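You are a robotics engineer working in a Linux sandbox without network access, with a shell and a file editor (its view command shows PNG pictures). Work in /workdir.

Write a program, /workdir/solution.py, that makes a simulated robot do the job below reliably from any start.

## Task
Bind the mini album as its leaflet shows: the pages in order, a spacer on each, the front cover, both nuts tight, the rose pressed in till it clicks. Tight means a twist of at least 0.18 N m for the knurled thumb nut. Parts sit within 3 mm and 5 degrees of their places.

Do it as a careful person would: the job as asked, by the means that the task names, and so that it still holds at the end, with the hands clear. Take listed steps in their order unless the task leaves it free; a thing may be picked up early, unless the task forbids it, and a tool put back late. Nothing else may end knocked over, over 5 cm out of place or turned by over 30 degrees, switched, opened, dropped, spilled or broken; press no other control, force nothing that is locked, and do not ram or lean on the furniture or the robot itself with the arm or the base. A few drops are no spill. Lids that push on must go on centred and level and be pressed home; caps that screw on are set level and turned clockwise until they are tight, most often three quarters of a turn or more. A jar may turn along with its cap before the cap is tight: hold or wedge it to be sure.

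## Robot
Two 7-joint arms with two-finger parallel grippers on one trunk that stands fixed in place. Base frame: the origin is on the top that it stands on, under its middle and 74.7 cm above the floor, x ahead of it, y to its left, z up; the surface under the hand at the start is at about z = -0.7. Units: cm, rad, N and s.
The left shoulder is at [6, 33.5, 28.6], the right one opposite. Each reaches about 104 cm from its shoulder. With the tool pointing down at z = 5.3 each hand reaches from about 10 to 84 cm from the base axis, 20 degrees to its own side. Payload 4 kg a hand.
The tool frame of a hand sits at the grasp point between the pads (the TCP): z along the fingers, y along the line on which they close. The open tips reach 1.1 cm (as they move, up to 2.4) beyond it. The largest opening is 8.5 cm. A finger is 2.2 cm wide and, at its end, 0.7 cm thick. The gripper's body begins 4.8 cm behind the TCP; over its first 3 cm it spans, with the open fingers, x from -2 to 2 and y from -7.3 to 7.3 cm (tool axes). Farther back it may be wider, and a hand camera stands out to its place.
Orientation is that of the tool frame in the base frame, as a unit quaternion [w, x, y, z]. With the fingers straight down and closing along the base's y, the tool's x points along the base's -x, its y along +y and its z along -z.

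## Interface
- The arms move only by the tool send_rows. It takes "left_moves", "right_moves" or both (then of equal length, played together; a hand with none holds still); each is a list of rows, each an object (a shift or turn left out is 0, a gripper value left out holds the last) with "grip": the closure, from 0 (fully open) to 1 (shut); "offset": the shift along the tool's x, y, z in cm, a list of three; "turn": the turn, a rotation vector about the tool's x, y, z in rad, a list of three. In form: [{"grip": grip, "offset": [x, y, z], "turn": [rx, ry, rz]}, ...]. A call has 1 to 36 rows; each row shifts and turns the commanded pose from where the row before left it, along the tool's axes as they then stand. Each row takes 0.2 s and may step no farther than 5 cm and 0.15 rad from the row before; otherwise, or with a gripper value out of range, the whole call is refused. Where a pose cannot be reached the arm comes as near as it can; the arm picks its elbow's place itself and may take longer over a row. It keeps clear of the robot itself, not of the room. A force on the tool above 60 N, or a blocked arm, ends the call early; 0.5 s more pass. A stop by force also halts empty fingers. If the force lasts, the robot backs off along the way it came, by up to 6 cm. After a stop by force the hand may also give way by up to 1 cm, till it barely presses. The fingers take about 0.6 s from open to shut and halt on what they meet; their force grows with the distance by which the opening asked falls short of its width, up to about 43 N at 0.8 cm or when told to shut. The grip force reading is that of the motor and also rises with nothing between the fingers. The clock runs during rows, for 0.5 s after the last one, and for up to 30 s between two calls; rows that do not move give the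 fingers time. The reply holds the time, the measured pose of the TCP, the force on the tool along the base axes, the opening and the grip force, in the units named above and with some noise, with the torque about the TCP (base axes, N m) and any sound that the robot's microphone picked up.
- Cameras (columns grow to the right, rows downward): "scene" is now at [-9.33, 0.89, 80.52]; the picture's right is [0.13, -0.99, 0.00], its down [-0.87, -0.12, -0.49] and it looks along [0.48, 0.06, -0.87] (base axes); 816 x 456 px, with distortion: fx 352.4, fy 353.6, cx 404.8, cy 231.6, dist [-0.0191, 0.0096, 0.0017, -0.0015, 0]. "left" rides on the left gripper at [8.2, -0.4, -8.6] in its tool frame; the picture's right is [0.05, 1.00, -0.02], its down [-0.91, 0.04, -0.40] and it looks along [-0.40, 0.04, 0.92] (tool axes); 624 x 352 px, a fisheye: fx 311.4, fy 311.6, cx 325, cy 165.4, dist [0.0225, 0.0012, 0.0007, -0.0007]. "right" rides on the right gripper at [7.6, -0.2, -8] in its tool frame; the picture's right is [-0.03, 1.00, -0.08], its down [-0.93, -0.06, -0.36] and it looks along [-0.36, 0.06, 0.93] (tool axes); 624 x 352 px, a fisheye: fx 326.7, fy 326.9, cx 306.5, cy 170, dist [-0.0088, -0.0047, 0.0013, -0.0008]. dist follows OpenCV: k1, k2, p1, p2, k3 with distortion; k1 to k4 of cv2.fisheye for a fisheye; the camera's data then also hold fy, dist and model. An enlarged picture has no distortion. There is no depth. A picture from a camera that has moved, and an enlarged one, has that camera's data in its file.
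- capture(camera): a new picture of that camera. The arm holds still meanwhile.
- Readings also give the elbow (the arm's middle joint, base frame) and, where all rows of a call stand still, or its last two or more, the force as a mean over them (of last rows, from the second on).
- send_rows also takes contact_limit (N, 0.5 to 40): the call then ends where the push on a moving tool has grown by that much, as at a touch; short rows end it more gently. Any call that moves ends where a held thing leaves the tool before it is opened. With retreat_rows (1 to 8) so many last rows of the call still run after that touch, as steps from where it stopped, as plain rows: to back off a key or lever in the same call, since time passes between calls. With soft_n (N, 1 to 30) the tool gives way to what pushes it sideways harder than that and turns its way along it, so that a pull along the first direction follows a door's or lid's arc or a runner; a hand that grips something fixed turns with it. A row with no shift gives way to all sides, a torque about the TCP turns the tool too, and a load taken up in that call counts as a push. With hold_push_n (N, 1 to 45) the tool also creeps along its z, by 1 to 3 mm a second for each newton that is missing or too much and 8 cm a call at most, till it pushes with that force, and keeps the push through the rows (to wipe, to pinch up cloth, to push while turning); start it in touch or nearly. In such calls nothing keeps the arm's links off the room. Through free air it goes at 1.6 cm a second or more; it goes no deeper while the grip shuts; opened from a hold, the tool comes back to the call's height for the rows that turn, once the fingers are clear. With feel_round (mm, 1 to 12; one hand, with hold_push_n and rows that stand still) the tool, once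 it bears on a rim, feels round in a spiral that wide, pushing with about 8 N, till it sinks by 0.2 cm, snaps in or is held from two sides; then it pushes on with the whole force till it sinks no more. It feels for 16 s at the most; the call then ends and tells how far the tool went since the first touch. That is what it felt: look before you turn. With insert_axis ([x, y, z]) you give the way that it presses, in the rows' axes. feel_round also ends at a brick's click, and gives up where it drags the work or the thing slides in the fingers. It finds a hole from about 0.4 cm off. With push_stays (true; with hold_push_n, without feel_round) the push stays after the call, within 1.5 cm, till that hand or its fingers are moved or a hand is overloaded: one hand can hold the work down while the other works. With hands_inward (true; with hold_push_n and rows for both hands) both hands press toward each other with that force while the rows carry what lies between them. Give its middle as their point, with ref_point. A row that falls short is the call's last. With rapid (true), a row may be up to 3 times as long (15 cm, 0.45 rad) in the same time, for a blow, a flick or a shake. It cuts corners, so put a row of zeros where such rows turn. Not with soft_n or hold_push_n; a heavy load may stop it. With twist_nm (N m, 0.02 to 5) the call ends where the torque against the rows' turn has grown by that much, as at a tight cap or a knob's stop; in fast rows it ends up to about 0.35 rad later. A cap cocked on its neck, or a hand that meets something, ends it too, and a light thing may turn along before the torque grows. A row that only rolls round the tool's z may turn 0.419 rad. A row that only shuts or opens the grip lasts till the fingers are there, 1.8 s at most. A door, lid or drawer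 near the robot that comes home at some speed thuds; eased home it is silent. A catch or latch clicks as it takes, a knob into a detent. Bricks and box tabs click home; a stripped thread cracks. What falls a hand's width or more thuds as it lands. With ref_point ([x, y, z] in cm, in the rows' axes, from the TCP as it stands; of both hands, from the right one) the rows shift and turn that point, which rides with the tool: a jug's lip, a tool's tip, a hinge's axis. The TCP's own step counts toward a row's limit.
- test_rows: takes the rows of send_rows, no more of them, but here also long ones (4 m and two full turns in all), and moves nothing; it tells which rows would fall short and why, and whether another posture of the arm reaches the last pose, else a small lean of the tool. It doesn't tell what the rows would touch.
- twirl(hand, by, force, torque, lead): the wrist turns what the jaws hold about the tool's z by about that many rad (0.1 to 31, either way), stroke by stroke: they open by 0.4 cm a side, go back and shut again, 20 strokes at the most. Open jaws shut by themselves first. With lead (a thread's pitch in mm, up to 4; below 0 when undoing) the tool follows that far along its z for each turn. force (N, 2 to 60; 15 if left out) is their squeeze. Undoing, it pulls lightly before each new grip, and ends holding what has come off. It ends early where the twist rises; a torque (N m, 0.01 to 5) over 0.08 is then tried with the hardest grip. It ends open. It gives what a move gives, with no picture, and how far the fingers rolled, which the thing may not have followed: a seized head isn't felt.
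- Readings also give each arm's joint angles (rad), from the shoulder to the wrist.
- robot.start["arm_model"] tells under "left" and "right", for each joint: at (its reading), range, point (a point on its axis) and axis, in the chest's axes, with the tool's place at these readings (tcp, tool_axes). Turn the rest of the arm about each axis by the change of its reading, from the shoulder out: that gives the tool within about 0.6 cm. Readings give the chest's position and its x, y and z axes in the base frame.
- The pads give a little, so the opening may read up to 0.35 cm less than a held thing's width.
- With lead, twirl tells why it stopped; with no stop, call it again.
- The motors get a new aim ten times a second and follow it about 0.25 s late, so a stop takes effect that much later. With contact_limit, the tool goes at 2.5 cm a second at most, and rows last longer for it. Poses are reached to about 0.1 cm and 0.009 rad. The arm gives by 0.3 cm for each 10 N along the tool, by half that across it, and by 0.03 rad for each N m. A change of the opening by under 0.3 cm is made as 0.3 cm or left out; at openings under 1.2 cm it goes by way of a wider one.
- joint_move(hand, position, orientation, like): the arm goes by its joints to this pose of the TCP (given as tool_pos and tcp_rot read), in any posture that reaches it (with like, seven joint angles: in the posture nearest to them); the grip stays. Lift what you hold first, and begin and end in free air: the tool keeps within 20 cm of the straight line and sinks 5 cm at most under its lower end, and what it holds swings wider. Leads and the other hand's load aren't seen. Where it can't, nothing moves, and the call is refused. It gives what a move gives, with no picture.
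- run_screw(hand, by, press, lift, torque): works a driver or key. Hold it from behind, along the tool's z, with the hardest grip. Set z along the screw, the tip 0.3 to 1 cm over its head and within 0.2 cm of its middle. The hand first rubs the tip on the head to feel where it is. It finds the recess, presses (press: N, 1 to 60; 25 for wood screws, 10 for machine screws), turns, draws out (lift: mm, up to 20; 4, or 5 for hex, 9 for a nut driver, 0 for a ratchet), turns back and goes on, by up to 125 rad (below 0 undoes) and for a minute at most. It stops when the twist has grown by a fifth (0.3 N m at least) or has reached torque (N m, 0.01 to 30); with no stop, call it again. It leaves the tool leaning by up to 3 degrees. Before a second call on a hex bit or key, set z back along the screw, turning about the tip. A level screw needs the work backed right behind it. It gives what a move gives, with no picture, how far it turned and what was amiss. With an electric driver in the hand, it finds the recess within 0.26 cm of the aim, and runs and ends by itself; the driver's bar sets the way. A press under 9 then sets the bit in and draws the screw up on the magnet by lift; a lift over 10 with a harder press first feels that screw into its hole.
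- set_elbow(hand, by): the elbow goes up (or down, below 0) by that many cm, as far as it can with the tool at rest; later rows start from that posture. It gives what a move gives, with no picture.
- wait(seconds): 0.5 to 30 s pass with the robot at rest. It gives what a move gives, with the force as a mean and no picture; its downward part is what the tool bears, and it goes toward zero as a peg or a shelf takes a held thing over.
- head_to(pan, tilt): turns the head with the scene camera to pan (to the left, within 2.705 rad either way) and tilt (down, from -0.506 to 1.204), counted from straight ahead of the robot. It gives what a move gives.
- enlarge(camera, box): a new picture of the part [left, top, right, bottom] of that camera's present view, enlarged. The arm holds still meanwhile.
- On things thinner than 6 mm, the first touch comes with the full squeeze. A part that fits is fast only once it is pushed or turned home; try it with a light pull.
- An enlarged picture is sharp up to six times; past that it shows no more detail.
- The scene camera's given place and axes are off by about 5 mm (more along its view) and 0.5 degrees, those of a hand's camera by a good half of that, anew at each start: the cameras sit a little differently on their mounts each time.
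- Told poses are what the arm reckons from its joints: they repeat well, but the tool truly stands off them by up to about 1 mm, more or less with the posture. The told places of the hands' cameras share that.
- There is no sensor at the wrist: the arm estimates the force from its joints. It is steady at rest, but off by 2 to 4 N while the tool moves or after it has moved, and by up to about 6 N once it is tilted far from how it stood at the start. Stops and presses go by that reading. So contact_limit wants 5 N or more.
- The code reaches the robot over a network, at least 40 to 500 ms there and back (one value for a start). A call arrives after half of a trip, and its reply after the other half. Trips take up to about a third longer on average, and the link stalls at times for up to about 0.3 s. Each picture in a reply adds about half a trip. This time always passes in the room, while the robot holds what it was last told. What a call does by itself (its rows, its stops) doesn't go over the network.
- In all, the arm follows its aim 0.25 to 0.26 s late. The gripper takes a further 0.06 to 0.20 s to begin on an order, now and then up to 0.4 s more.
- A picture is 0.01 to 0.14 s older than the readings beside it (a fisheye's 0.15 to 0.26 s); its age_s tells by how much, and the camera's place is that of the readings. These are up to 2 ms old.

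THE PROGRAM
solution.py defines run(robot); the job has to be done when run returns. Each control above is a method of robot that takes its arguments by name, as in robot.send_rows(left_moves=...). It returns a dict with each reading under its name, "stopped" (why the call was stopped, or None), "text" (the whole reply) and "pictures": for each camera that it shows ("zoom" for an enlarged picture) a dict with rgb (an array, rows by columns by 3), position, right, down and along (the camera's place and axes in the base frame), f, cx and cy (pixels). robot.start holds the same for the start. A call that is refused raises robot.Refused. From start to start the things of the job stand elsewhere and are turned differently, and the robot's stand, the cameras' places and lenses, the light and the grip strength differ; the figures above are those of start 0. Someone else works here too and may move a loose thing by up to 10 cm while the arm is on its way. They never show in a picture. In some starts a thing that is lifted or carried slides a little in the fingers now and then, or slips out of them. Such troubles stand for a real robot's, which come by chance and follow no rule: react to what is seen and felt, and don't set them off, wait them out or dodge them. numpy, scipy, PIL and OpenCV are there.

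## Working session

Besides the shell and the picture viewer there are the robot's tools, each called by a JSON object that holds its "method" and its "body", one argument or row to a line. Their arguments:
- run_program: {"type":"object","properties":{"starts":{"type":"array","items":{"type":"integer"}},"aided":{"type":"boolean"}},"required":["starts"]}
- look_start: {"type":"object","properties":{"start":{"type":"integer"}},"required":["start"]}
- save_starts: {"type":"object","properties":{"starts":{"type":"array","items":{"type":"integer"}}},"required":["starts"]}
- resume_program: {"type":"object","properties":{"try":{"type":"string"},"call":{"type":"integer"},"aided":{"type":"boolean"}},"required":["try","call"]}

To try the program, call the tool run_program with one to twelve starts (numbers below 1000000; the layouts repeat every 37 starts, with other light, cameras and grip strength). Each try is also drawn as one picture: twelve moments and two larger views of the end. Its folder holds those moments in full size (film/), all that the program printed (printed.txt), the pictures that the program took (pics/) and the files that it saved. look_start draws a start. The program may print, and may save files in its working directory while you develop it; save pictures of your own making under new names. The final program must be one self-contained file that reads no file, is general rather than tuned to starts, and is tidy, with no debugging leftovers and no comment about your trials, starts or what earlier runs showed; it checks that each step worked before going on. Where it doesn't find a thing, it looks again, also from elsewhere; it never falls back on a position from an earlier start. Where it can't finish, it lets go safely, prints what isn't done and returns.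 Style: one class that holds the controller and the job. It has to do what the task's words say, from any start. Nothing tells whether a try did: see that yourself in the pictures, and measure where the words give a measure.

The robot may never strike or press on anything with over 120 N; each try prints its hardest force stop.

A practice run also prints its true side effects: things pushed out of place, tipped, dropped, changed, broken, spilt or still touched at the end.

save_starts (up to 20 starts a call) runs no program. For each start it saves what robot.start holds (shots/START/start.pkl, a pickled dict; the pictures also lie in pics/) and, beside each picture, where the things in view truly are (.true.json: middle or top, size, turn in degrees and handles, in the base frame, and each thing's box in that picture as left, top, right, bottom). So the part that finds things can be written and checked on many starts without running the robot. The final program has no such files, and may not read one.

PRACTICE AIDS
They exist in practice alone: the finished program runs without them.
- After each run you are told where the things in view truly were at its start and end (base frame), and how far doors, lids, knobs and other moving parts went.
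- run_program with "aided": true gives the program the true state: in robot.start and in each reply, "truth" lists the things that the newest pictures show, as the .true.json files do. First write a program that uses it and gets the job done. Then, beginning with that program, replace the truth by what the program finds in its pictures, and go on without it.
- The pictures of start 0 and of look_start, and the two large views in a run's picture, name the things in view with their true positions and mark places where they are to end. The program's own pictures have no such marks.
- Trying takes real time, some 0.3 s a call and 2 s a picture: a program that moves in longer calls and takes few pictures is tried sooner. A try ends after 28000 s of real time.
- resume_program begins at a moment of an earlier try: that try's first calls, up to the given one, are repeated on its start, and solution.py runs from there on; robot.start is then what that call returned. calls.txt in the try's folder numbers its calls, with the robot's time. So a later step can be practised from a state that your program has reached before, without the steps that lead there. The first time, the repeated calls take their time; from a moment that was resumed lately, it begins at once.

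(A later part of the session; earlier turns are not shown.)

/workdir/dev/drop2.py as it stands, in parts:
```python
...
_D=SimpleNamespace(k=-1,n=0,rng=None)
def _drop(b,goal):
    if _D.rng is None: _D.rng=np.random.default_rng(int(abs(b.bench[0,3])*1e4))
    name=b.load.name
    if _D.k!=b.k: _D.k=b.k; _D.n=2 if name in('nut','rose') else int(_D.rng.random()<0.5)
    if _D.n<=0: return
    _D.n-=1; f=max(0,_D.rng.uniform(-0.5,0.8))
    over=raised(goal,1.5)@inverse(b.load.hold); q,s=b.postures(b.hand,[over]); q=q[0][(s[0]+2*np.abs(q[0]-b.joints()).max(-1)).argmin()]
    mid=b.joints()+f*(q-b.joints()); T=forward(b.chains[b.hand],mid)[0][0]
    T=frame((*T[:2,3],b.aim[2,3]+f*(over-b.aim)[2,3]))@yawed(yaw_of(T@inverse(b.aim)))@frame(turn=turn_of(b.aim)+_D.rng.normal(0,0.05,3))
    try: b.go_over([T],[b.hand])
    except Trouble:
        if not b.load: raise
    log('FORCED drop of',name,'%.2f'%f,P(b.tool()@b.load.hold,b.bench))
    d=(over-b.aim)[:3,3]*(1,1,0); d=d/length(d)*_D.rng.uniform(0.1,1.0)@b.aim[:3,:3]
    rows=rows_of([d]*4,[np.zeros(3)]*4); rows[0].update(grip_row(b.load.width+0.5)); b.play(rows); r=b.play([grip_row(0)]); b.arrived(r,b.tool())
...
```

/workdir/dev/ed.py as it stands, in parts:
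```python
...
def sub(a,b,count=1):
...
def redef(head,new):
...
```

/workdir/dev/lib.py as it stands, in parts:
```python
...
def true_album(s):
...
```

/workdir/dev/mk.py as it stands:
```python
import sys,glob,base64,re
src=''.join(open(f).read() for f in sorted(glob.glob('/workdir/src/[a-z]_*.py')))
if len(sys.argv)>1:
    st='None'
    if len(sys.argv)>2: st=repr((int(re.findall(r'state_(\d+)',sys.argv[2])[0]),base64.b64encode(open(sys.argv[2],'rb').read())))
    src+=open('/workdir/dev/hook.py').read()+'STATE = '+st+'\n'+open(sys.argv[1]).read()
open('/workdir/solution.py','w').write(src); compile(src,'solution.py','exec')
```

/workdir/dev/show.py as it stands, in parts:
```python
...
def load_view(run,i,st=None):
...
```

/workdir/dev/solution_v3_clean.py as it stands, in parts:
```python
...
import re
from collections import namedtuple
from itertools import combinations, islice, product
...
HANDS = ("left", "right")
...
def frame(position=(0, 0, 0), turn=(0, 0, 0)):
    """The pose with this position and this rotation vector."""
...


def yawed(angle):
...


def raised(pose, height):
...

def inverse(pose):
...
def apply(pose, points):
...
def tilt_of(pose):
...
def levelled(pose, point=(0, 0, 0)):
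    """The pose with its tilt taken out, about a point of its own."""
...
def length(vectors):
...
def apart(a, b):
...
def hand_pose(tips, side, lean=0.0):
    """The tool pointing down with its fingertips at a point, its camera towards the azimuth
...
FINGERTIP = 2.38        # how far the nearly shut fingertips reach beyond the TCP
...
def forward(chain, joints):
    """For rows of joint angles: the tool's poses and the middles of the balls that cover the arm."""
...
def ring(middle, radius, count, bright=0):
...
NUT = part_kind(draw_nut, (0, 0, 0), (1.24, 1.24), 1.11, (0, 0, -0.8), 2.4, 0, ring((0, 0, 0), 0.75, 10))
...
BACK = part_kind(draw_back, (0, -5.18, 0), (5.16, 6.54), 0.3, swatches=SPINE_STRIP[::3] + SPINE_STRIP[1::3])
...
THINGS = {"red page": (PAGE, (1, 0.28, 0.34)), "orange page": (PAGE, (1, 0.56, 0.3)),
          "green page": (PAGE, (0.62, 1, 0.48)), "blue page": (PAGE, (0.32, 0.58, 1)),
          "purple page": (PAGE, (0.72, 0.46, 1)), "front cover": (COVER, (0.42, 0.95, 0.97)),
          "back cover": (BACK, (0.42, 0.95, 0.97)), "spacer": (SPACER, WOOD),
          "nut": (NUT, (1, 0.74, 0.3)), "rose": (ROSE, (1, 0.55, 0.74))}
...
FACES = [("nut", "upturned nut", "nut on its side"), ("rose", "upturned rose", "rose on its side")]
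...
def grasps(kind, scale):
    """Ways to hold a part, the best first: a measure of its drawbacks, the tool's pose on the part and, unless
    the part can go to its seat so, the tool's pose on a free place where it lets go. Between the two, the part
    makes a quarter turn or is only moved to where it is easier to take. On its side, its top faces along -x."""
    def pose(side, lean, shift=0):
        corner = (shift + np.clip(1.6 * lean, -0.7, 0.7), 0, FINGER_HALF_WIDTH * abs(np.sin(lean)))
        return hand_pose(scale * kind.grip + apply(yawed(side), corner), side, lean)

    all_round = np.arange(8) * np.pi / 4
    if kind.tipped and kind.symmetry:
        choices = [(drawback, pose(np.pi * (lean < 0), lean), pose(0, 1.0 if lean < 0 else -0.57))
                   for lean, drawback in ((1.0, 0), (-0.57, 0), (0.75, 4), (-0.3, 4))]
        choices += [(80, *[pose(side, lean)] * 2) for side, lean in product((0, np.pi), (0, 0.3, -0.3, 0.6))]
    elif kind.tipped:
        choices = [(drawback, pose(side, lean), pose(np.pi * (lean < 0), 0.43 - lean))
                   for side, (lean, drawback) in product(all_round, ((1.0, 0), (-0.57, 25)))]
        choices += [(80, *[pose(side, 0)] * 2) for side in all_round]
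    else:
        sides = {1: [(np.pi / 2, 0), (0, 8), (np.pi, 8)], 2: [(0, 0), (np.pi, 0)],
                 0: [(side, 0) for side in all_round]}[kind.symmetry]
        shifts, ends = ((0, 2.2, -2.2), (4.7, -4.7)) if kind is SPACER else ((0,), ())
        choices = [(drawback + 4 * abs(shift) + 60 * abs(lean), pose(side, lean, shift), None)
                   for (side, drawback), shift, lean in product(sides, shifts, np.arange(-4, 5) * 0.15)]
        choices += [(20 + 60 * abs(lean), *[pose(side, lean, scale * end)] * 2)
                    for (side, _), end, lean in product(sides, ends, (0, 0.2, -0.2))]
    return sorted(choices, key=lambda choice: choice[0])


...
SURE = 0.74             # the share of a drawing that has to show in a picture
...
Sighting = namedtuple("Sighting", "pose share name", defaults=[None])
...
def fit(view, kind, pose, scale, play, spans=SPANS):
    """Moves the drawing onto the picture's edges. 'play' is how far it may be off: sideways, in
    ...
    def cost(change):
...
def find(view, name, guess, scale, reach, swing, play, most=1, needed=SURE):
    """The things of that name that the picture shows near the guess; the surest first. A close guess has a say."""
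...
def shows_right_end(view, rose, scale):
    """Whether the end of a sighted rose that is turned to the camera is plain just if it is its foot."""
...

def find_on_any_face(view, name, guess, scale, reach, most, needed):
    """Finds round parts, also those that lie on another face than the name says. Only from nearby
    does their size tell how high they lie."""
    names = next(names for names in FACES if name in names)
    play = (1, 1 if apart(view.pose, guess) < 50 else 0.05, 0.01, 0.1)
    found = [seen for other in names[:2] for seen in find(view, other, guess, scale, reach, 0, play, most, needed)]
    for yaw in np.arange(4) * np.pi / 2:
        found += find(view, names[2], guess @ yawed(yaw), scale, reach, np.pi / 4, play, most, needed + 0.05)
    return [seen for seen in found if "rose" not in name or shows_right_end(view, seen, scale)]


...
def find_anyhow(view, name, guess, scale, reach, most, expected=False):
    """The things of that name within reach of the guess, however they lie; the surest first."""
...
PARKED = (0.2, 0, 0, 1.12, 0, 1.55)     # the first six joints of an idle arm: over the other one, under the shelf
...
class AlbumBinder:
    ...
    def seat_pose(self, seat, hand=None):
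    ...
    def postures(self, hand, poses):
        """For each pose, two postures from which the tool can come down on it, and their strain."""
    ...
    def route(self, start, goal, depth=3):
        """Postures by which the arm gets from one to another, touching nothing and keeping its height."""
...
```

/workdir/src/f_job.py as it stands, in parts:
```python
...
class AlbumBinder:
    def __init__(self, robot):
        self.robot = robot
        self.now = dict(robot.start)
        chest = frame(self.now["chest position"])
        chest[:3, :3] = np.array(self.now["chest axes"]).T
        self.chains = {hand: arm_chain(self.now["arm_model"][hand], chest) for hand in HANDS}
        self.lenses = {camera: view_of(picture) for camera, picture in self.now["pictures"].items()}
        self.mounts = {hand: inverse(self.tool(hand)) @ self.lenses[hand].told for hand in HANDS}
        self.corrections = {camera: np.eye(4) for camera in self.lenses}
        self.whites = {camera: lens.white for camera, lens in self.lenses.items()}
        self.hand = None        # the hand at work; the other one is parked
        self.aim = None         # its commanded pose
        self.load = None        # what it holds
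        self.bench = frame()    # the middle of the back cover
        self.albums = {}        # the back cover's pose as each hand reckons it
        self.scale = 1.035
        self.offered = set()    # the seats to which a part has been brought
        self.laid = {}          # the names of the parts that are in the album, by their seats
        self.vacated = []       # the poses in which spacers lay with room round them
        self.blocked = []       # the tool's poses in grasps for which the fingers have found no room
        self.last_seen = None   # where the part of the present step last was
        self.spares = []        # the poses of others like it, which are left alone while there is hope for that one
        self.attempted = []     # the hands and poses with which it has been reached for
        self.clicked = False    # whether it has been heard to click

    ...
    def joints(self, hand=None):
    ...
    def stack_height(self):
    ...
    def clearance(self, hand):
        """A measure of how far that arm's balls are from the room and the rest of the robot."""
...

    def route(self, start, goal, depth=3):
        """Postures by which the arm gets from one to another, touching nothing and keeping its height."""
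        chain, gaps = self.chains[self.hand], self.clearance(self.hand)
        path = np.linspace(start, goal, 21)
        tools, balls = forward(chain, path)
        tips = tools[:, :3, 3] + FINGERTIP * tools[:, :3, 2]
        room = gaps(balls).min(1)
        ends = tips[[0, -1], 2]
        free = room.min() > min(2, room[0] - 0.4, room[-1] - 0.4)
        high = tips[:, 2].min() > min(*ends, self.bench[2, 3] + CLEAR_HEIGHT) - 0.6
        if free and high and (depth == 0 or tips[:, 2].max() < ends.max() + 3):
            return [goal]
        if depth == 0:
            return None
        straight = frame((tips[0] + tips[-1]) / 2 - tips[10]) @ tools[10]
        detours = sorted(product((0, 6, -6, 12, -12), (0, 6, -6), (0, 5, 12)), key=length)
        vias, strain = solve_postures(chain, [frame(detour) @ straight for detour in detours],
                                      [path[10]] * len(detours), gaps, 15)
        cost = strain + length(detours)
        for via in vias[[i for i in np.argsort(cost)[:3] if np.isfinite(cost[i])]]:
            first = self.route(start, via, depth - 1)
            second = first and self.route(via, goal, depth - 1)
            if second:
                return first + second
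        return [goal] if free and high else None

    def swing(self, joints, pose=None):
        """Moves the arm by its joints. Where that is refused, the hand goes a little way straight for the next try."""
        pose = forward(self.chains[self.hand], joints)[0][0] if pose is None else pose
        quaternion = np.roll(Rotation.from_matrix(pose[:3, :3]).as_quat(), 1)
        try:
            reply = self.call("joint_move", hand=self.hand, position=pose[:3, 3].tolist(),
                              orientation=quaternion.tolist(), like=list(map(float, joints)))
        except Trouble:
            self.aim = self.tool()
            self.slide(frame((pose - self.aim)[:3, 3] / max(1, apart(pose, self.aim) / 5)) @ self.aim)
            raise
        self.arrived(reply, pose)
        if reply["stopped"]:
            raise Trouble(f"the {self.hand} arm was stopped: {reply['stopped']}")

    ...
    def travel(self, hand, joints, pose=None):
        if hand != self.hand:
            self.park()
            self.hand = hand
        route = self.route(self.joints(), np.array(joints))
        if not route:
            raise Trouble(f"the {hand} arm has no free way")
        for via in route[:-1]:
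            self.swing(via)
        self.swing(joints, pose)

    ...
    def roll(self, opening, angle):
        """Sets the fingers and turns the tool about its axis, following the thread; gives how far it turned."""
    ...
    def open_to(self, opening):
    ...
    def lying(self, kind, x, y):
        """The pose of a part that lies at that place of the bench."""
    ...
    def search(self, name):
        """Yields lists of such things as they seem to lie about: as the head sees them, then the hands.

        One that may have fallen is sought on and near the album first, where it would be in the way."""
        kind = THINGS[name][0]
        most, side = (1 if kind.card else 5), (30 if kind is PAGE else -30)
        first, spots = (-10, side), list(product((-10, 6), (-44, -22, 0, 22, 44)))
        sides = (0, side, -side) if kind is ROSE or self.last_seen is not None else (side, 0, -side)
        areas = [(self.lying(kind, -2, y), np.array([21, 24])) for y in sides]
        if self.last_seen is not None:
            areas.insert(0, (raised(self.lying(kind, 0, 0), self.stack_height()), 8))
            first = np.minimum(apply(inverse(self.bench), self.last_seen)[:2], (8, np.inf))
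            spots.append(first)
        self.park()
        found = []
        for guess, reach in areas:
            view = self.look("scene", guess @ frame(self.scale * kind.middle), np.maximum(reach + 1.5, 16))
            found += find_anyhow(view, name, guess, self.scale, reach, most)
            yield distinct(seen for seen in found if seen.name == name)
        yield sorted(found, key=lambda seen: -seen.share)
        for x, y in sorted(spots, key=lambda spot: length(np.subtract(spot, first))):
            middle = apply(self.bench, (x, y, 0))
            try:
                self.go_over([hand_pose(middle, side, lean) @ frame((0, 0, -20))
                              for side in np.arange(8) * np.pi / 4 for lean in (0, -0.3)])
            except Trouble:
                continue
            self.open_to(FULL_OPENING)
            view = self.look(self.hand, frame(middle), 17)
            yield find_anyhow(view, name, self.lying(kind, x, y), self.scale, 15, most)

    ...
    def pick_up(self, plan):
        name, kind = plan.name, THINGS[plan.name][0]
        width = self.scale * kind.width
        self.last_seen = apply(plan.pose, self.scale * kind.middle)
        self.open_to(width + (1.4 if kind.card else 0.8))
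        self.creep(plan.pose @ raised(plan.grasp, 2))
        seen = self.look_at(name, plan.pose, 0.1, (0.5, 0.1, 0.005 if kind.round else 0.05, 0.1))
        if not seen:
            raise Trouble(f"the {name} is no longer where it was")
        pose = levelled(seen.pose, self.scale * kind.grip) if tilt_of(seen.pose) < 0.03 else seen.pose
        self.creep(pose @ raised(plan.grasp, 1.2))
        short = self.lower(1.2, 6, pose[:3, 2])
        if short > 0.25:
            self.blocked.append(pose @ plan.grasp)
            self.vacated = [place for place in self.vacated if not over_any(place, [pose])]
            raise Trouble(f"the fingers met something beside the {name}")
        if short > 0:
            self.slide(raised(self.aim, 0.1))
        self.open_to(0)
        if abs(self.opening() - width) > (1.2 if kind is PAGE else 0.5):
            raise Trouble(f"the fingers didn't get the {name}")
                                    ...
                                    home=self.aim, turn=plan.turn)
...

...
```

```bash
cd /workdir && cat > dev/t32.py <<'E'
exec(open('/workdir/dev/lib.py').read())
R=pickle.load(open('dev/t31.pkl','rb'))
import collections
print(collections.Counter((r['name'],int(round(r['tilt']/10)*10)) for r in R))
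for r in R:
    lv=[(x[1]-0.04*('upt' in x[0]),x[0],x[2]) for x in r['res'] if x[3]]
    tl=[(s-0.04*('upt' in x[0]),x[0],p) for x in r['res'] for s,p in x[4]]
    if not tl: continue
    L=max(lv,key=lambda a:a[0]) if lv else (0,'-',np.eye(4)); T=max(tl,key=lambda a:a[0])
    level=min(r['tilt'],180-r['tilt'])<4; side=abs(r['tilt']-90)<15
    cur=r['cur'][0] if r['cur'] else ('-',0)
    if side and T[0]-0.08<cur[1]-0.04: continue
    if level and T[0]-L[0]<0.07: continue
    print(r['run'][:3]+r['run'][9:],r['i'],r['name'],r['tilt'],'d%.0f'%r['d'],'cur %s %.2f'%(cur[0][:8],cur[1]),'| L %.2f %s %s | T %.2f %s tilt %.0f %s'%(L[0],L[1][:3],(L[2][:3,3]-r['c']).round(1),T[0],T[1][:3],np.degrees(tilt_of(T[2])),(T[2][:3,3]-r['c']).round(1)))
E
python3 dev/t32.py | tr -s ' '
```

```text
Counter({('nut', 0): 146, ('rose', 0): 56, ('nut', 90): 42, ('nut', 180): 21, ('rose', 90): 8, ('nut', 10): 5, ('rose', 40): 4, ('rose', 30): 4, ('rose', 20): 4, ('nut', 160): 4})
028125 137 rose 0 d21 cur rose 0.86 | L 0.86 ros [0. 0. 0.6] | T 0.93 ros tilt 10 [-0.3 -0. 1. ]
028127 137 rose 0 d20 cur rose 0.87 | L 0.87 ros [0. 0. 0.6] | T 0.96 ros tilt 9 [-0.2 -0.2 1. ]
028129 135 rose 0 d21 cur rose 0.88 | L 0.88 ros [-0. -0. 0.6] | T 0.97 ros tilt 8 [-0.3 -0.1 0.9]
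028132 135 rose 0 d21 cur rose 0.86 | L 0.86 ros [0.1 0. 0.5] | T 0.95 ros tilt 8 [-0.2 -0. 0.8]
028133 134 rose 0 d21 cur rose 0.86 | L 0.86 ros [0. 0. 0.6] | T 0.93 ros tilt 7 [-0.1 -0.1 0.8]
028134 132 rose 0 d21 cur rose 0.88 | L 0.88 ros [ 0. -0. 0.6] | T 0.96 ros tilt 6 [-0.1 -0.1 0.8]
028135 120 nut 0 d21 cur nut 0.80 | L 0.80 nut [0. 0. 0.5] | T 0.88 nut tilt 2 [0. 0. 0.5]
028135 134 rose 0 d20 cur rose 0.87 | L 0.87 ros [-0. -0. 0.5] | T 0.96 ros tilt 7 [-0.2 -0.1 0.8]
029137 134 rose 0 d21 cur rose 0.84 | L 0.84 ros [ 0. -0.1 0.5] | T 0.96 ros tilt 8 [-0.1 -0.3 0.8]
029141 132 rose 0 d20 cur rose 0.88 | L 0.88 ros [-0.1 -0.1 0.7] | T 0.96 ros tilt 7 [-0.2 -0.2 0.9]
029145 135 rose 0 d21 cur rose 0.86 | L 0.86 ros [0.1 0. 0.6] | T 0.96 ros tilt 7 [-0. -0.2 0.9]
029157 159 rose 0 d21 cur rose 0.87 | L 0.87 ros [0.2 0. 0.5] | T 0.96 ros tilt 7 [-0.1 -0. 0.8]
030145 150 nut 12 d27 cur nut 0.70 | L 0.70 nut [0.5 0. 1.1] | T 0.98 nut tilt 12 [ 0.4 -0. 0.9]
030145 151 nut 12 d29 cur nut 0.72 | L 0.72 nut [ 0.4 -0. 1. ] | T 0.94 nut tilt 12 [ 0.4 -0. 1. ]
030145 156 nut 12 d27 cur nut 0.70 | L 0.70 nut [0.5 0. 1. ] | T 0.97 nut tilt 13 [ 0.4 -0. 0.9]
030145 157 nut 12 d29 cur nut 0.74 | L 0.74 nut [ 0.3 -0. 1. ] | T 0.95 nut tilt 12 [ 0.3 -0. 0.9]
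030145 163 nut 0 d28 cur nut 0.87 | L 0.87 nut [0. 0.1 1.1] | T 1.00 nut tilt 2 [0. 0.1 1.2]
030148 146 nut 180 d22 cur upturned 0.77 | L 0.73 upt [-0. -0.1 0.7] | T 0.80 upt tilt 6 [-0. -0.1 0.6]
030148 151 nut 0 d22 cur nut 0.70 | L 0.70 nut [-0.1 0.1 0.6] | T 0.81 nut tilt 5 [-0.1 0. 0.6]
030148 175 nut 0 d21 cur nut 0.81 | L 0.81 nut [-0.1 0.1 0.6] | T 0.89 nut tilt 2 [-0.1 0.1 0.6]
030150 159 nut 180 d22 cur upturned 0.65 | L 0.61 upt [0. 0.1 0.8] | T 0.75 upt tilt 4 [0. 0. 0.8]
030150 160 nut 180 d22 cur upturned 0.78 | L 0.74 upt [-0. 0.1 0.7] | T 0.83 upt tilt 4 [-0. 0.1 0.6]
030150 161 nut 180 d18 cur upturned 0.74 | L 0.70 upt [-0. 0.1 0.6] | T 0.77 upt tilt 2 [0. 0.1 0.6]
030150 179 nut 0 d22 cur nut 0.73 | L 0.73 nut [ 0. -0. 0.7] | T 0.82 nut tilt 5 [ 0. -0. 0.7]
030150 221 rose 36 d30 cur rose 0.91 | L 0.91 ros [ 0.1 -0.1 1.6] | T 0.93 ros tilt 3 [ 0.1 -0.1 1.5]
030150 222 rose 36 d20 cur rose 0.68 | L 0.68 ros [-0.6 0.1 -0.3] | T 0.80 ros tilt 24 [ 0.2 -0. 0.4]
030150 227 rose 36 d30 cur rose 0.91 | L 0.91 ros [ 0.1 -0.1 1.6] | T 1.00 ros tilt 27 [ 0.3 -0.1 0.8]
030150 228 rose 36 d31 cur - 0.00 | L 0.57 ros [ 0. -0.1 1.1] | T 1.00 ros tilt 22 [ 0.4 -0.3 1.6]
030152 189 nut 0 d22 cur nut 0.76 | L 0.76 nut [0. 0.1 0.7] | T 0.86 nut tilt 1 [0. 0.1 0.7]
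030152 200 nut 6 d20 cur nut 0.72 | L 0.72 nut [ 0.1 -0.4 1.2] | T 0.87 nut tilt 8 [ 0. -0.1 0.7]
030153 220 rose 0 d20 cur rose 0.87 | L 0.87 ros [ 0.1 -0. 0.5] | T 0.97 ros tilt 8 [-0.2 0. 0.8]
030153 226 rose 0 d18 cur rose 0.82 | L 0.82 ros [0.1 0.1 0.6] | T 0.91 ros tilt 14 [0.5 0. 0.9]
030153 235 rose 33 d15 cur - 0.00 | L 0.38 ros [-0.7 -0.4 0.7] | T 0.68 upt tilt 20 [-0.7 -0.2 0.1]
030153 240 rose 33 d25 cur - 0.00 | L 0.58 ros [ 1.4 -0.1 1. ] | T 0.59 ros tilt 27 [ 1.5 -0.2 1.2]
030153 241 rose 33 d27 cur rose 0.67 | L 0.67 ros [-0.8 0.1 -0.8] | T 0.99 ros tilt 30 [0.6 0.1 1. ]
030153 242 rose 33 d21 cur rose on 0.67 | L 0.61 ros [-0. -0.1 0.8] | T 0.88 ros tilt 10 [ 0.3 -0. 1.3]
030153 357 rose 0 d22 cur rose 0.89 | L 0.89 ros [-0. 0.1 0.5] | T 0.97 ros tilt 5 [0.1 0.2 0.9]
030153 358 rose 0 d21 cur rose 0.87 | L 0.87 ros [0. 0.1 0.6] | T 0.95 ros tilt 7 [0.2 0.1 0.8]
030154 160 nut 180 d22 cur nut 0.72 | L 0.72 nut [-0. 0.1 0.6] | T 0.81 nut tilt 3 [-0. 0.1 0.6]
030154 188 nut 180 d22 cur nut 0.72 | L 0.72 nut [0. 0.1 0.6] | T 0.80 nut tilt 3 [0. 0.1 0.7]
030154 235 rose 0 d21 cur rose 0.87 | L 0.87 ros [-0. -0.1 0.6] | T 0.95 ros tilt 7 [-0.3 -0.1 0.9]
030154 244 rose 0 d20 cur rose 0.84 | L 0.84 ros [-0.1 -0. 0.7] | T 0.93 ros tilt 7 [0.1 0.1 0.9]
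030154 251 rose 0 d21 cur rose 0.87 | L 0.87 ros [-0.1 -0. 0.6] | T 0.95 ros tilt 7 [-0.3 -0. 0.9]
030156 168 nut 180 d24 cur upturned 0.70 | L 0.66 upt [-0. -0.1 0.7] | T 0.79 upt tilt 6 [-0. -0.1 0.5]
030156 173 nut 180 d24 cur upturned 0.76 | L 0.72 upt [-0. -0.1 0.6] | T 0.79 upt tilt 5 [-0. -0.1 0.7]
030156 179 nut 180 d25 cur upturned 0.69 | L 0.65 upt [-0.1 -0.1 0.9] | T 0.74 upt tilt 3 [-0.1 -0. 0.7]
030161 123 nut 180 d22 cur upturned 0.71 | L 0.67 upt [-0. -0.1 0.9] | T 0.79 upt tilt 5 [-0. -0.1 0.9]
030161 143 nut 90 d32 cur - 0.00 | L 0.36 nut [-1. -0.1 -0.8] | T 0.57 nut tilt 33 [-0.7 0.4 -0.2]
030161 175 nut 180 d22 cur upturned 0.73 | L 0.69 upt [-0.3 -0.1 0.9] | T 0.79 upt tilt 5 [-0.3 -0.1 0.8]
030169 135 nut 180 d22 cur upturned 0.66 | L 0.62 upt [-0. -0. 0.9] | T 0.74 upt tilt 6 [-0. 0. 0.7]
030169 148 nut 180 d22 cur upturned 0.71 | L 0.67 upt [0. 0.1 0.8] | T 0.78 upt tilt 6 [0. 0.1 0.7]
032202 137 rose 0 d21 cur rose 0.87 | L 0.87 ros [ 0. -0.1 0.6] | T 0.96 ros tilt 8 [-0.2 -0.1 0.9]
036171 192 rose 22 d28 cur rose 0.88 | L 0.88 ros [-0.1 -0.1 0.9] | T 0.95 ros tilt 30 [-1. -0.8 2.5]
036171 193 rose 22 d26 cur rose 0.88 | L 0.88 ros [-0.1 -0.2 1.5] | T 0.95 ros tilt 23 [0.2 0.1 1. ]
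036171 194 rose 22 d32 cur rose on 0.91 | L 0.54 ros [0.3 0.2 0.3] | T 0.91 ros tilt 18 [0.1 0.2 0.8]
036171 210 rose 22 d24 cur - 0.00 | L 0.58 ros [0.3 0. 1. ] | T 0.97 ros tilt 22 [0.3 0.2 0.6]
036172 148 nut 180 d21 cur nut 0.67 | L 0.67 nut [-0. -0. 0.6] | T 0.77 upt tilt 4 [-0.1 -0. 0.8]
036172 194 rose 0 d20 cur rose 0.87 | L 0.87 ros [ 0.1 -0. 0.6] | T 0.95 ros tilt 8 [-0.2 -0. 0.9]
036173 163 nut 0 d21 cur nut 0.83 | L 0.83 nut [-0. 0. 0.6] | T 0.92 nut tilt 1 [-0. 0. 0.6]
036175 146 nut 163 d32 cur nut on i 0.74 | L 0.51 nut [ 0.1 -0.1 -0.3] | T 0.69 upt tilt 18 [ 0.1 -0.1 0.6]
036175 147 nut 163 d34 cur - 0.00 | L 0.51 nut [0.1 0.6 0.9] | T 0.59 nut tilt 23 [0.1 0.3 0.3]
036175 148 nut 163 d27 cur - 0.00 | L 0.57 nut [ 0. -0.1 0.5] | T 0.88 upt tilt 15 [ 0.1 -0.1 0.9]
036175 154 nut 0 d31 cur nut 0.93 | L 0.93 nut [-0. 0. 1.] | T 1.00 nut tilt 2 [-0. 0. 1.1]
```

```bash
cd /workdir && cat > dev/k9.py <<'E'
exec(open('/workdir/dev/k7.py').read().split('def work')[0])
def work(s):
    rng=np.random.default_rng(s); out=[]
    A,b.scale=true_album(s); b.albums=dict.fromkeys(HANDS,A); b.bench=b.seat_pose(BACK.middle)
    b.laid={(0,0,5.32):'x'}
    for hand in HANDS:
        b.hand=hand; poses=[]; info=[]
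        for _ in range(40):
            x,y=rng.uniform(-14,10),rng.uniform(-45,15) if hand=='right' else rng.uniform(-15,45); lean=rng.choice([1.0,1.0,0.75,-0.57,0]); side=rng.uniform(-3.14,3.14)
            poses.append(hand_pose(apply(b.bench,(x,y,0.5)),side,lean)); info.append((round(x),round(y),round(side,1),lean))
        J,S=b.postures(hand,poses)
        for q,st,inf in zip(J,S,info):
            k=st.argmin()
            if not np.isfinite(st[k]): continue
            t0=time.time(); r=b.route(q[k],np.array([*PARKED,np.clip(q[k][6],-2.5,2.5)]))
            out.append((s,hand,inf,round(st[k]),q[k].round(2),r and len(r),round(time.time()-t0,1)))
    return out
if __name__=='__main__':
    with Pool(2) as p: R=sum(p.map(work,(27,4,5,9,12,33,19,21)),[])
    print(len(R),sum(r[5] is None for r in R),max(r[6] for r in R))
    for r in R:
        if r[5] is None: print(*r)
    pickle.dump(R,open('dev/k9.pkl','wb'))
E
OMP_NUM_THREADS=1 timeout 560 python3 dev/k9.py | sed 's/np.float64//g' | head -40
```

```text
134 1 0.5
27 left (9, -14, -0.9, (0.0)) 0 [ 1.02  1.1   0.    0.63 -0.    1.41 -0.07] None 0.5
```

```bash
cd /workdir && sed -i 's/range(40)/range(250)/; s/(27,4,5,9,12,33,19,21)/range(0,37,2)/' dev/k9.py && OMP_NUM_THREADS=1 timeout 570 python3 dev/k9.py | sed 's/np.float64//g' | head -50
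```

```text
1902 4 0.6
14 left (8, -14, 0.1, (0.0)) 7 [ 0.94  1.19  0.03  0.44 -0.03  1.52 -0.99] None 0.5
26 left (9, 8, -1.2, (0.75)) 8 [-0.78  0.86 -1.04  2.31  0.6   0.02  0.66] None 0.5
28 right (-14, 13, -0.2, (0.75)) 15 [ 2.36  1.28  1.27  1.29 -0.43  1.3  -1.57] None 0.6
28 right (-14, 4, -0.3, (0.75)) 5 [ 2.54  1.42  1.58  1.65 -0.71  1.29 -1.26] None 0.6
```

```bash
cd /workdir && cat > dev/k10.py <<'E'
exec(open('/workdir/dev/k7.py').read().split('def work')[0])
R=[r for r in pickle.load(open('dev/k9.pkl','rb')) if r[5] is None]+[(27,'left',0,0,np.array([1.02,1.1,0,0.63,0,1.41,-0.07]))]
import inspect,textwrap
S=open('src/f_job.py').read(); src=textwrap.dedent(S[S.index('    def route('):S.index('    def swing(')])
V={'base':src,'more':src.replace('[:3] if','[:3*depth] if'),'d4':src.replace('depth=3','depth=4'),'spread':src.replace('[:3] if','[[0,1,2,6,12,24]] if')}
for s,hand,inf,st,q,*_ in R:
    A,b.scale=true_album(s); b.albums=dict.fromkeys(HANDS,A); b.bench=b.seat_pose(BACK.middle); b.laid={(0,0,5.32):'x'}; b.hand=hand
    g=np.array([*PARKED,np.clip(q[6],-2.5,2.5)]); tools,balls=forward(b.chains[hand],np.linspace(q,g,11)); G=b.clearance(hand)(balls)
    print(s,hand,'room',G.min(1).round(1),G.argmin(1),'z',(tools[:,2,3]+FINGERTIP*tools[:,2,2]).round(0))
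    out=[]
    for k,v in V.items():
        exec(v); AlbumBinder.route=route; t0=time.time(); r=b.route(q,g); out.append((k,r and len(r),round(time.time()-t0,1)))
    print('   ',out)
E
OMP_NUM_THREADS=1 python3 dev/k10.py
```

```text
14 left room [ 2.  -2.1 -0.3  5.3  6.2  5.8  5.9  5.5  3.8  2.3  0.7] [ 5  5  5  5 13 10 10  0  0  0  2] z [ 9. 15. 21. 27. 32. 37. 42. 46. 49. 52. 55.]
    [('base', None, 0.5), ('more', None, 2.6), ('d4', 5, 0.5), ('spread', None, 1.6)]
26 left room [ 1.6  4.9  2.3  0.6 -0.2  0.2  1.9  8.1  8.1  8.1  8.1] [ 2 13 13 13 13 13 13 13  0  0  0] z [10.  8.  8. 10. 14. 20. 26. 33. 41. 48. 55.]
    [('base', None, 0.5), ('more', None, 2.4), ('d4', 5, 0.1), ('spread', 4, 0.1)]
28 right room [ 1.2 -1.8 -7.1 -9.4 -1.5  4.   6.9  8.4  8.3  8.2  8.1] [13  6  2  2  2  5 13  0  0  0  0] z [ 9. 10. 12. 15. 19. 24. 29. 36. 42. 49. 55.]
    [('base', None, 0.5), ('more', None, 2.4), ('d4', None, 1.4), ('spread', None, 1.7)]
28 right room [ 2.3 -0.4 -4.3 -9.2 -5.6  2.7  7.1  7.5  8.3  8.2  8.1] [ 7  3  3  2  2  2 10 13  0  0  0] z [ 9.  8.  8. 10. 13. 18. 24. 31. 38. 46. 55.]
    [('base', None, 0.5), ('more', None, 2.5), ('d4', None, 1.3), ('spread', None, 1.5)]
27 left room [ 2.7 -3.2 -3.   1.8  6.2  5.1  4.7  5.3  5.9  4.7  3.3] [ 5  5  5 13 13 10 10 10  0  0  2] z [ 9. 15. 21. 27. 32. 37. 41. 45. 49. 52. 55.]
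    [('base', None, 0.5), ('more', 4, 0.2), ('d4', 5, 0.1), ('spread', 4, 0.1)]
```

```bash
cd /workdir && python3 - <<'E'
exec(open('dev/ed.py').read())
sub("from collections import namedtuple","from collections import deque, namedtuple")
sub('''        self.hand = None        # the hand at work; the other one is parked
''','''        self.trails = {hand: deque(maxlen=5) for hand in HANDS}     # each arm's latest postures
        self.hand = None        # the hand at work; the other one is parked
''')
sub('''    def route(self, start, goal, depth=3):
        """Postures by which the arm gets from one to another, touching nothing and keeping its height."""
''','''    def route(self, start, goal, depth=4, trail=()):
        """Postures by which the arm gets from one to another, touching nothing and keeping its height.
        As a last resort they lead back over its trail."""
''')
sub("        for via in vias[[i for i in np.argsort(cost)[:3] if np.isfinite(cost[i])]]:",
    "        for via in [*(vias[i] for i in np.argsort(cost)[:3] if np.isfinite(cost[i])), *trail]:")
sub('''        quaternion = np.roll(Rotation.from_matrix(pose[:3, :3]).as_quat(), 1)
''','''        quaternion = np.roll(Rotation.from_matrix(pose[:3, :3]).as_quat(), 1)
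        self.trails[self.hand].appendleft(self.joints())
''')
sub("route = self.route(self.joints(), np.array(joints))","route = self.route(self.joints(), np.array(joints), trail=self.trails[hand])")

redef("def find_on_any_face(",'''
def leaning(view, seen, scale):
    """The sighting of a round part: tilted, as if it leant on something, if it fits the picture much better so."""
    fits = [fit(view, THINGS[seen.name][0], seen.pose @ frame(turn=tilt), scale, (1, 1, 0.5, 0.1))
            for tilt in ring((0, 0, 0), 0.35, 6)[:, :3]]
    tilted = [Sighting(pose, share - 0.06, seen.name) for pose, share, _ in fits if 0.2 < tilt_of(pose) < 0.7]
    return max([seen, *(other for other in tilted if other.share > SURE)], key=lambda other: other.share)


def find_on_any_face(view, name, guess, scale, reach, most, needed):
    """Finds round parts, also those that lie on another face than the name says. Only from nearby
    does their size tell how high they lie, and their shape whether they lean."""
    names, guess = next(names for names in FACES if name in names), levelled(guess)
    nearby = apart(view.pose, guess) < 50
    play = (1, 1 if nearby else 0.05, 0.01, 0.1)
    found = [leaning(view, seen, scale) if nearby else seen
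             for other in names[:2] for seen in find(view, other, guess, scale, reach, 0, play, most, 0.5)]
    for yaw in np.arange(4) * np.pi / 2:
        found += find(view, names[2], guess @ yawed(yaw), scale, reach, np.pi / 4, play, most, needed + 0.05)
    return [seen for seen in found
            if seen.share >= needed and ("rose" not in name or shows_right_end(view, seen, scale))]
''')

sub('''        first, spots = (-10, side), list(product((-10, 6), (-44, -22, 0, 22, 44)))
''','''        first = self.lying(kind, -10, side)
        spots = [self.lying(kind, x, y) for x, y in product((-10, 6), (-44, -22, 0, 22, 44))]
''')
sub('''            areas.insert(0, (raised(self.lying(kind, 0, 0), self.stack_height()), 8))
            first = np.minimum(apply(inverse(self.bench), self.last_seen)[:2], (8, np.inf))
            spots.append(first)
''','''            on_album = raised(self.lying(kind, 0, 0), self.stack_height())
            first = self.lying(kind, *np.minimum(apply(inverse(self.bench), self.last_seen)[:2], (8, np.inf)))
            areas.insert(0, (on_album, 8))
            spots += [first, on_album]
''')
sub('''        for x, y in sorted(spots, key=lambda spot: length(np.subtract(spot, first))):
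            middle = apply(self.bench, (x, y, 0))
''','''        for guess in sorted(spots, key=lambda spot: apart(spot, first)):
            middle = apply(guess, self.scale * kind.middle)
''')
sub("yield find_anyhow(view, name, self.lying(kind, x, y), self.scale, 15, most)","yield find_anyhow(view, name, guess, self.scale, 15, most)")

sub('''        choices += [(80, *[pose(side, lean)] * 2) for side, lean in product((0, np.pi), (0, 0.3, -0.3, 0.6))]
''','''        choices += [(80 + 20 * abs(np.sin(side)), *[pose(side, lean)] * 2)
                    for side, lean in product(all_round[::2], (0, 0.3, -0.3, 0.6))]
''')
sub('''        width = self.scale * kind.width
        self.last_seen = apply(plan.pose, self.scale * kind.middle)
        self.open_to(width + (1.4 if kind.card else 0.8))
''','''        by_faces = abs(kind.stance[:3, 2] @ plan.grasp[:3, 1]) > 0.5
        width = self.scale * (kind.thickness + 0.2 if by_faces else kind.width)
        self.last_seen = apply(plan.pose, self.scale * kind.middle)
        self.open_to(self.scale * kind.width + (1.4 if kind.card else 0.8))
''')
sub("        if short > 0.25:\n            self.blocked","        if short > (0.45 if kind is NUT else 0.25):\n            self.blocked")
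E
cat > dev/drop3.py <<'E'
E
python3 - <<'E'
s=open('/workdir/dev/drop2.py').read()
s=s.replace("if _D.k!=b.k: _D.k=b.k; _D.n=2 if name in('nut','rose') else int(_D.rng.random()<0.5)",
"""if not hasattr(_D,'cards'): _D.cards=_D.rng.random()<0.5
    if _D.k!=b.k: _D.k=b.k; _D.n=int(b.load.kind.card) if _D.cards else int(b.load.kind.round)""")
s=s.replace("f=max(0,_D.rng.uniform(-0.5,0.8))","f=_D.rng.uniform(0.2,0.8) if name=='rose' else _D.rng.uniform(0.7,0.95) if name=='nut' else _D.rng.uniform(0.5,0.9)")
s+="\nATTEMPTS=6\n"
open('/workdir/dev/drop3.py','w').write(s)
E
python3 dev/mk.py dev/drop3.py; awk 'length>120' src/*.py; sed -n '/def pick_up/,/def put_down/p' src/f_job.py
```

```text
    def pick_up(self, plan):
        name, kind = plan.name, THINGS[plan.name][0]
        by_faces = abs(kind.stance[:3, 2] @ plan.grasp[:3, 1]) > 0.5
        width = self.scale * (kind.thickness + 0.2 if by_faces else kind.width)
        self.last_seen = apply(plan.pose, self.scale * kind.middle)
        self.open_to(self.scale * kind.width + (1.4 if kind.card else 0.8))
        self.creep(plan.pose @ raised(plan.grasp, 2))
        seen = self.look_at(name, plan.pose, 0.1, (0.5, 0.1, 0.005 if kind.round else 0.05, 0.1))
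        if not seen:
            raise Trouble(f"the {name} is no longer where it was")
        pose = levelled(seen.pose, self.scale * kind.grip) if tilt_of(seen.pose) < 0.03 else seen.pose
        self.creep(pose @ raised(plan.grasp, 1.2))
        short = self.lower(1.2, 6, pose[:3, 2])
        if short > (0.45 if kind is NUT else 0.25):
            self.blocked.append(pose @ plan.grasp)
            self.vacated = [place for place in self.vacated if not over_any(place, [pose])]
            raise Trouble(f"the fingers met something beside the {name}")
        if short > 0:
            self.slide(raised(self.aim, 0.1))
        self.open_to(0)
        if abs(self.opening() - width) > (1.2 if kind is PAGE else 0.5):
            raise Trouble(f"the fingers didn't get the {name}")
        self.load = SimpleNamespace(name=name, kind=kind, width=self.opening(), hold=inverse(self.tool()) @ pose,
                                    home=self.aim, turn=plan.turn)
        self.slide(raised(self.cleared(self.aim), max(kind.half) * np.sin(tilt_of(pose))), 1.0)

    def put_down(self, tool):
```

```bash
cd /workdir && cat > dev/t33.py <<'E'
__name__0=__name__; __name__='x'
exec(open('/workdir/dev/show.py').read()); __name__=__name__0
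from multiprocessing import Pool
cv2.setNumThreads(1)
OLD={}; exec(open('dev/solution_v3_clean.py').read(),OLD)
R=pickle.load(open('dev/t31.pkl','rb'))
def work(run):
    st=pickle.load(open('runs/'+run+'/store.pkl','rb')); out=[]
    for r in R:
        if r['run']!=run: continue
        v,e=load_view('runs/'+run,r['i'],st)
        s=find_anyhow(v,r['name'],frame(r['c']+(0,0,0.5)),e['scale'],2,1,True)[:1]
        new=[(x.name,x.share) for x in s]
        if new!=r['cur']: out.append('%s %d true tilt %d: %s -> %s'%(run,r['i'],r['tilt'],[(n,round(float(x),2)) for n,x in r['cur']],[(x.name,round(float(x.share),2),round(np.degrees(tilt_of(x.pose)))) for x in s]))
    return out
def wide(a):
    run,name,i=a; v,e=load_view('runs/'+run,i); 
    if e['camera']=='scene': return []
    A=e['albums'][e['camera']]; ray=v.pose[:3,:3]@[*((np.array(v.rgb.shape[1::-1])/2-v.centre)/v.focal),1]; out=[]
    for h in (1,6.5):
        g=frame(v.pose[:3,3]+ray*(A[2,3]+h-v.pose[2,3])/ray[2]); res=[]
        if h>2 and apart(g,A)>16: continue
        for f in (OLD['find_anyhow'],find_anyhow):
            t0=time.time(); res.append([(x.name,round(float(x.share),2),x.pose[:3,3].round().tolist(),round(np.degrees(tilt_of(x.pose)))) for x in f(v,name,g,e['scale'],15,5)])
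        if res[0] or res[1]: out.append('%s %d h%d %.1fs %s -> %s'%(run,i,h,time.time()-t0,res[0],'same' if res[0]==res[1] else res[1]))
    return out
if __name__=='__main__':
    with Pool(2) as p:
        print('\n'.join(sum(p.map(work,sorted({r['run'] for r in R}),1),[])),flush=True)
        J=[('036_start171','rose',i) for i in range(192,203)]+[('036_start175','nut',i) for i in range(146,157)]+[('036_start172','rose',i) for i in range(208,219)]
        print('\n'.join(sum(p.map(wide,J,1),[])))
E
OMP_NUM_THREADS=1 timeout 570 python3 dev/t33.py
```

```text
030_start145 150 true tilt 12: [('nut', 0.7)] -> [('nut', 0.92, 12)]
030_start145 151 true tilt 12: [('nut', 0.72)] -> [('nut', 0.88, 12)]
030_start145 156 true tilt 12: [('nut', 0.7)] -> [('nut', 0.91, 13)]
030_start145 157 true tilt 12: [('nut', 0.74)] -> [('nut', 0.89, 12)]
030_start150 222 true tilt 36: [('rose', 0.68)] -> [('rose', 0.74, 24)]
030_start150 227 true tilt 36: [('rose', 0.91)] -> [('rose', 0.94, 27)]
030_start150 228 true tilt 36: [] -> [('rose', 0.94, 22)]
030_start153 226 true tilt 0: [('rose', 0.82)] -> [('rose', 0.85, 14)]
030_start153 241 true tilt 33: [('rose', 0.67)] -> [('rose', 0.93, 30)]
030_start153 242 true tilt 33: [('rose on its side', 0.67)] -> [('rose', 0.8, 13)]
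036_start171 192 true tilt 22: [('rose', 0.88)] -> [('rose', 0.89, 30)]
036_start171 193 true tilt 22: [('rose', 0.88)] -> [('rose', 0.89, 23)]
036_start171 210 true tilt 22: [] -> [('rose', 0.91, 22)]
036_start175 148 true tilt 163: [] -> [('upturned nut', 0.86, 15)]
036_start171 192 h1 3.2s [('rose', 0.75, [40.0, 2.0, -2.0], 0)] -> same
036_start171 192 h6 2.1s [('rose', 0.91, [36.0, -2.0, 8.0], 0)] -> same
036_start171 193 h6 2.5s [('rose', 0.92, [36.0, -2.0, 8.0], 1)] -> same
036_start171 194 h6 2.6s [('rose on its side', 0.89, [36.0, -2.0, 7.0], 0)] -> [('rose', 0.86, [36.0, -2.0, 8.0], 19)]
036_start175 148 h1 2.2s [] -> [('upturned nut', 0.81, [37.0, -14.0, 2.0], 15)]
036_start175 154 h1 2.2s [('nut', 0.93, [24.0, -46.0, 2.0], 0)] -> same
036_start172 208 h1 2.8s [('rose on its side', 0.88, [41.0, 15.0, 1.0], 1)] -> same
036_start172 209 h1 2.6s [('rose on its side', 0.88, [41.0, 16.0, 1.0], 0)] -> same
036_start172 209 h6 2.3s [('rose on its side', 0.84, [40.0, 16.0, 9.0], 0)] -> same
036_start172 210 h1 3.8s [] -> [('rose', 0.93, [41.0, 15.0, 1.0], 36)]
```

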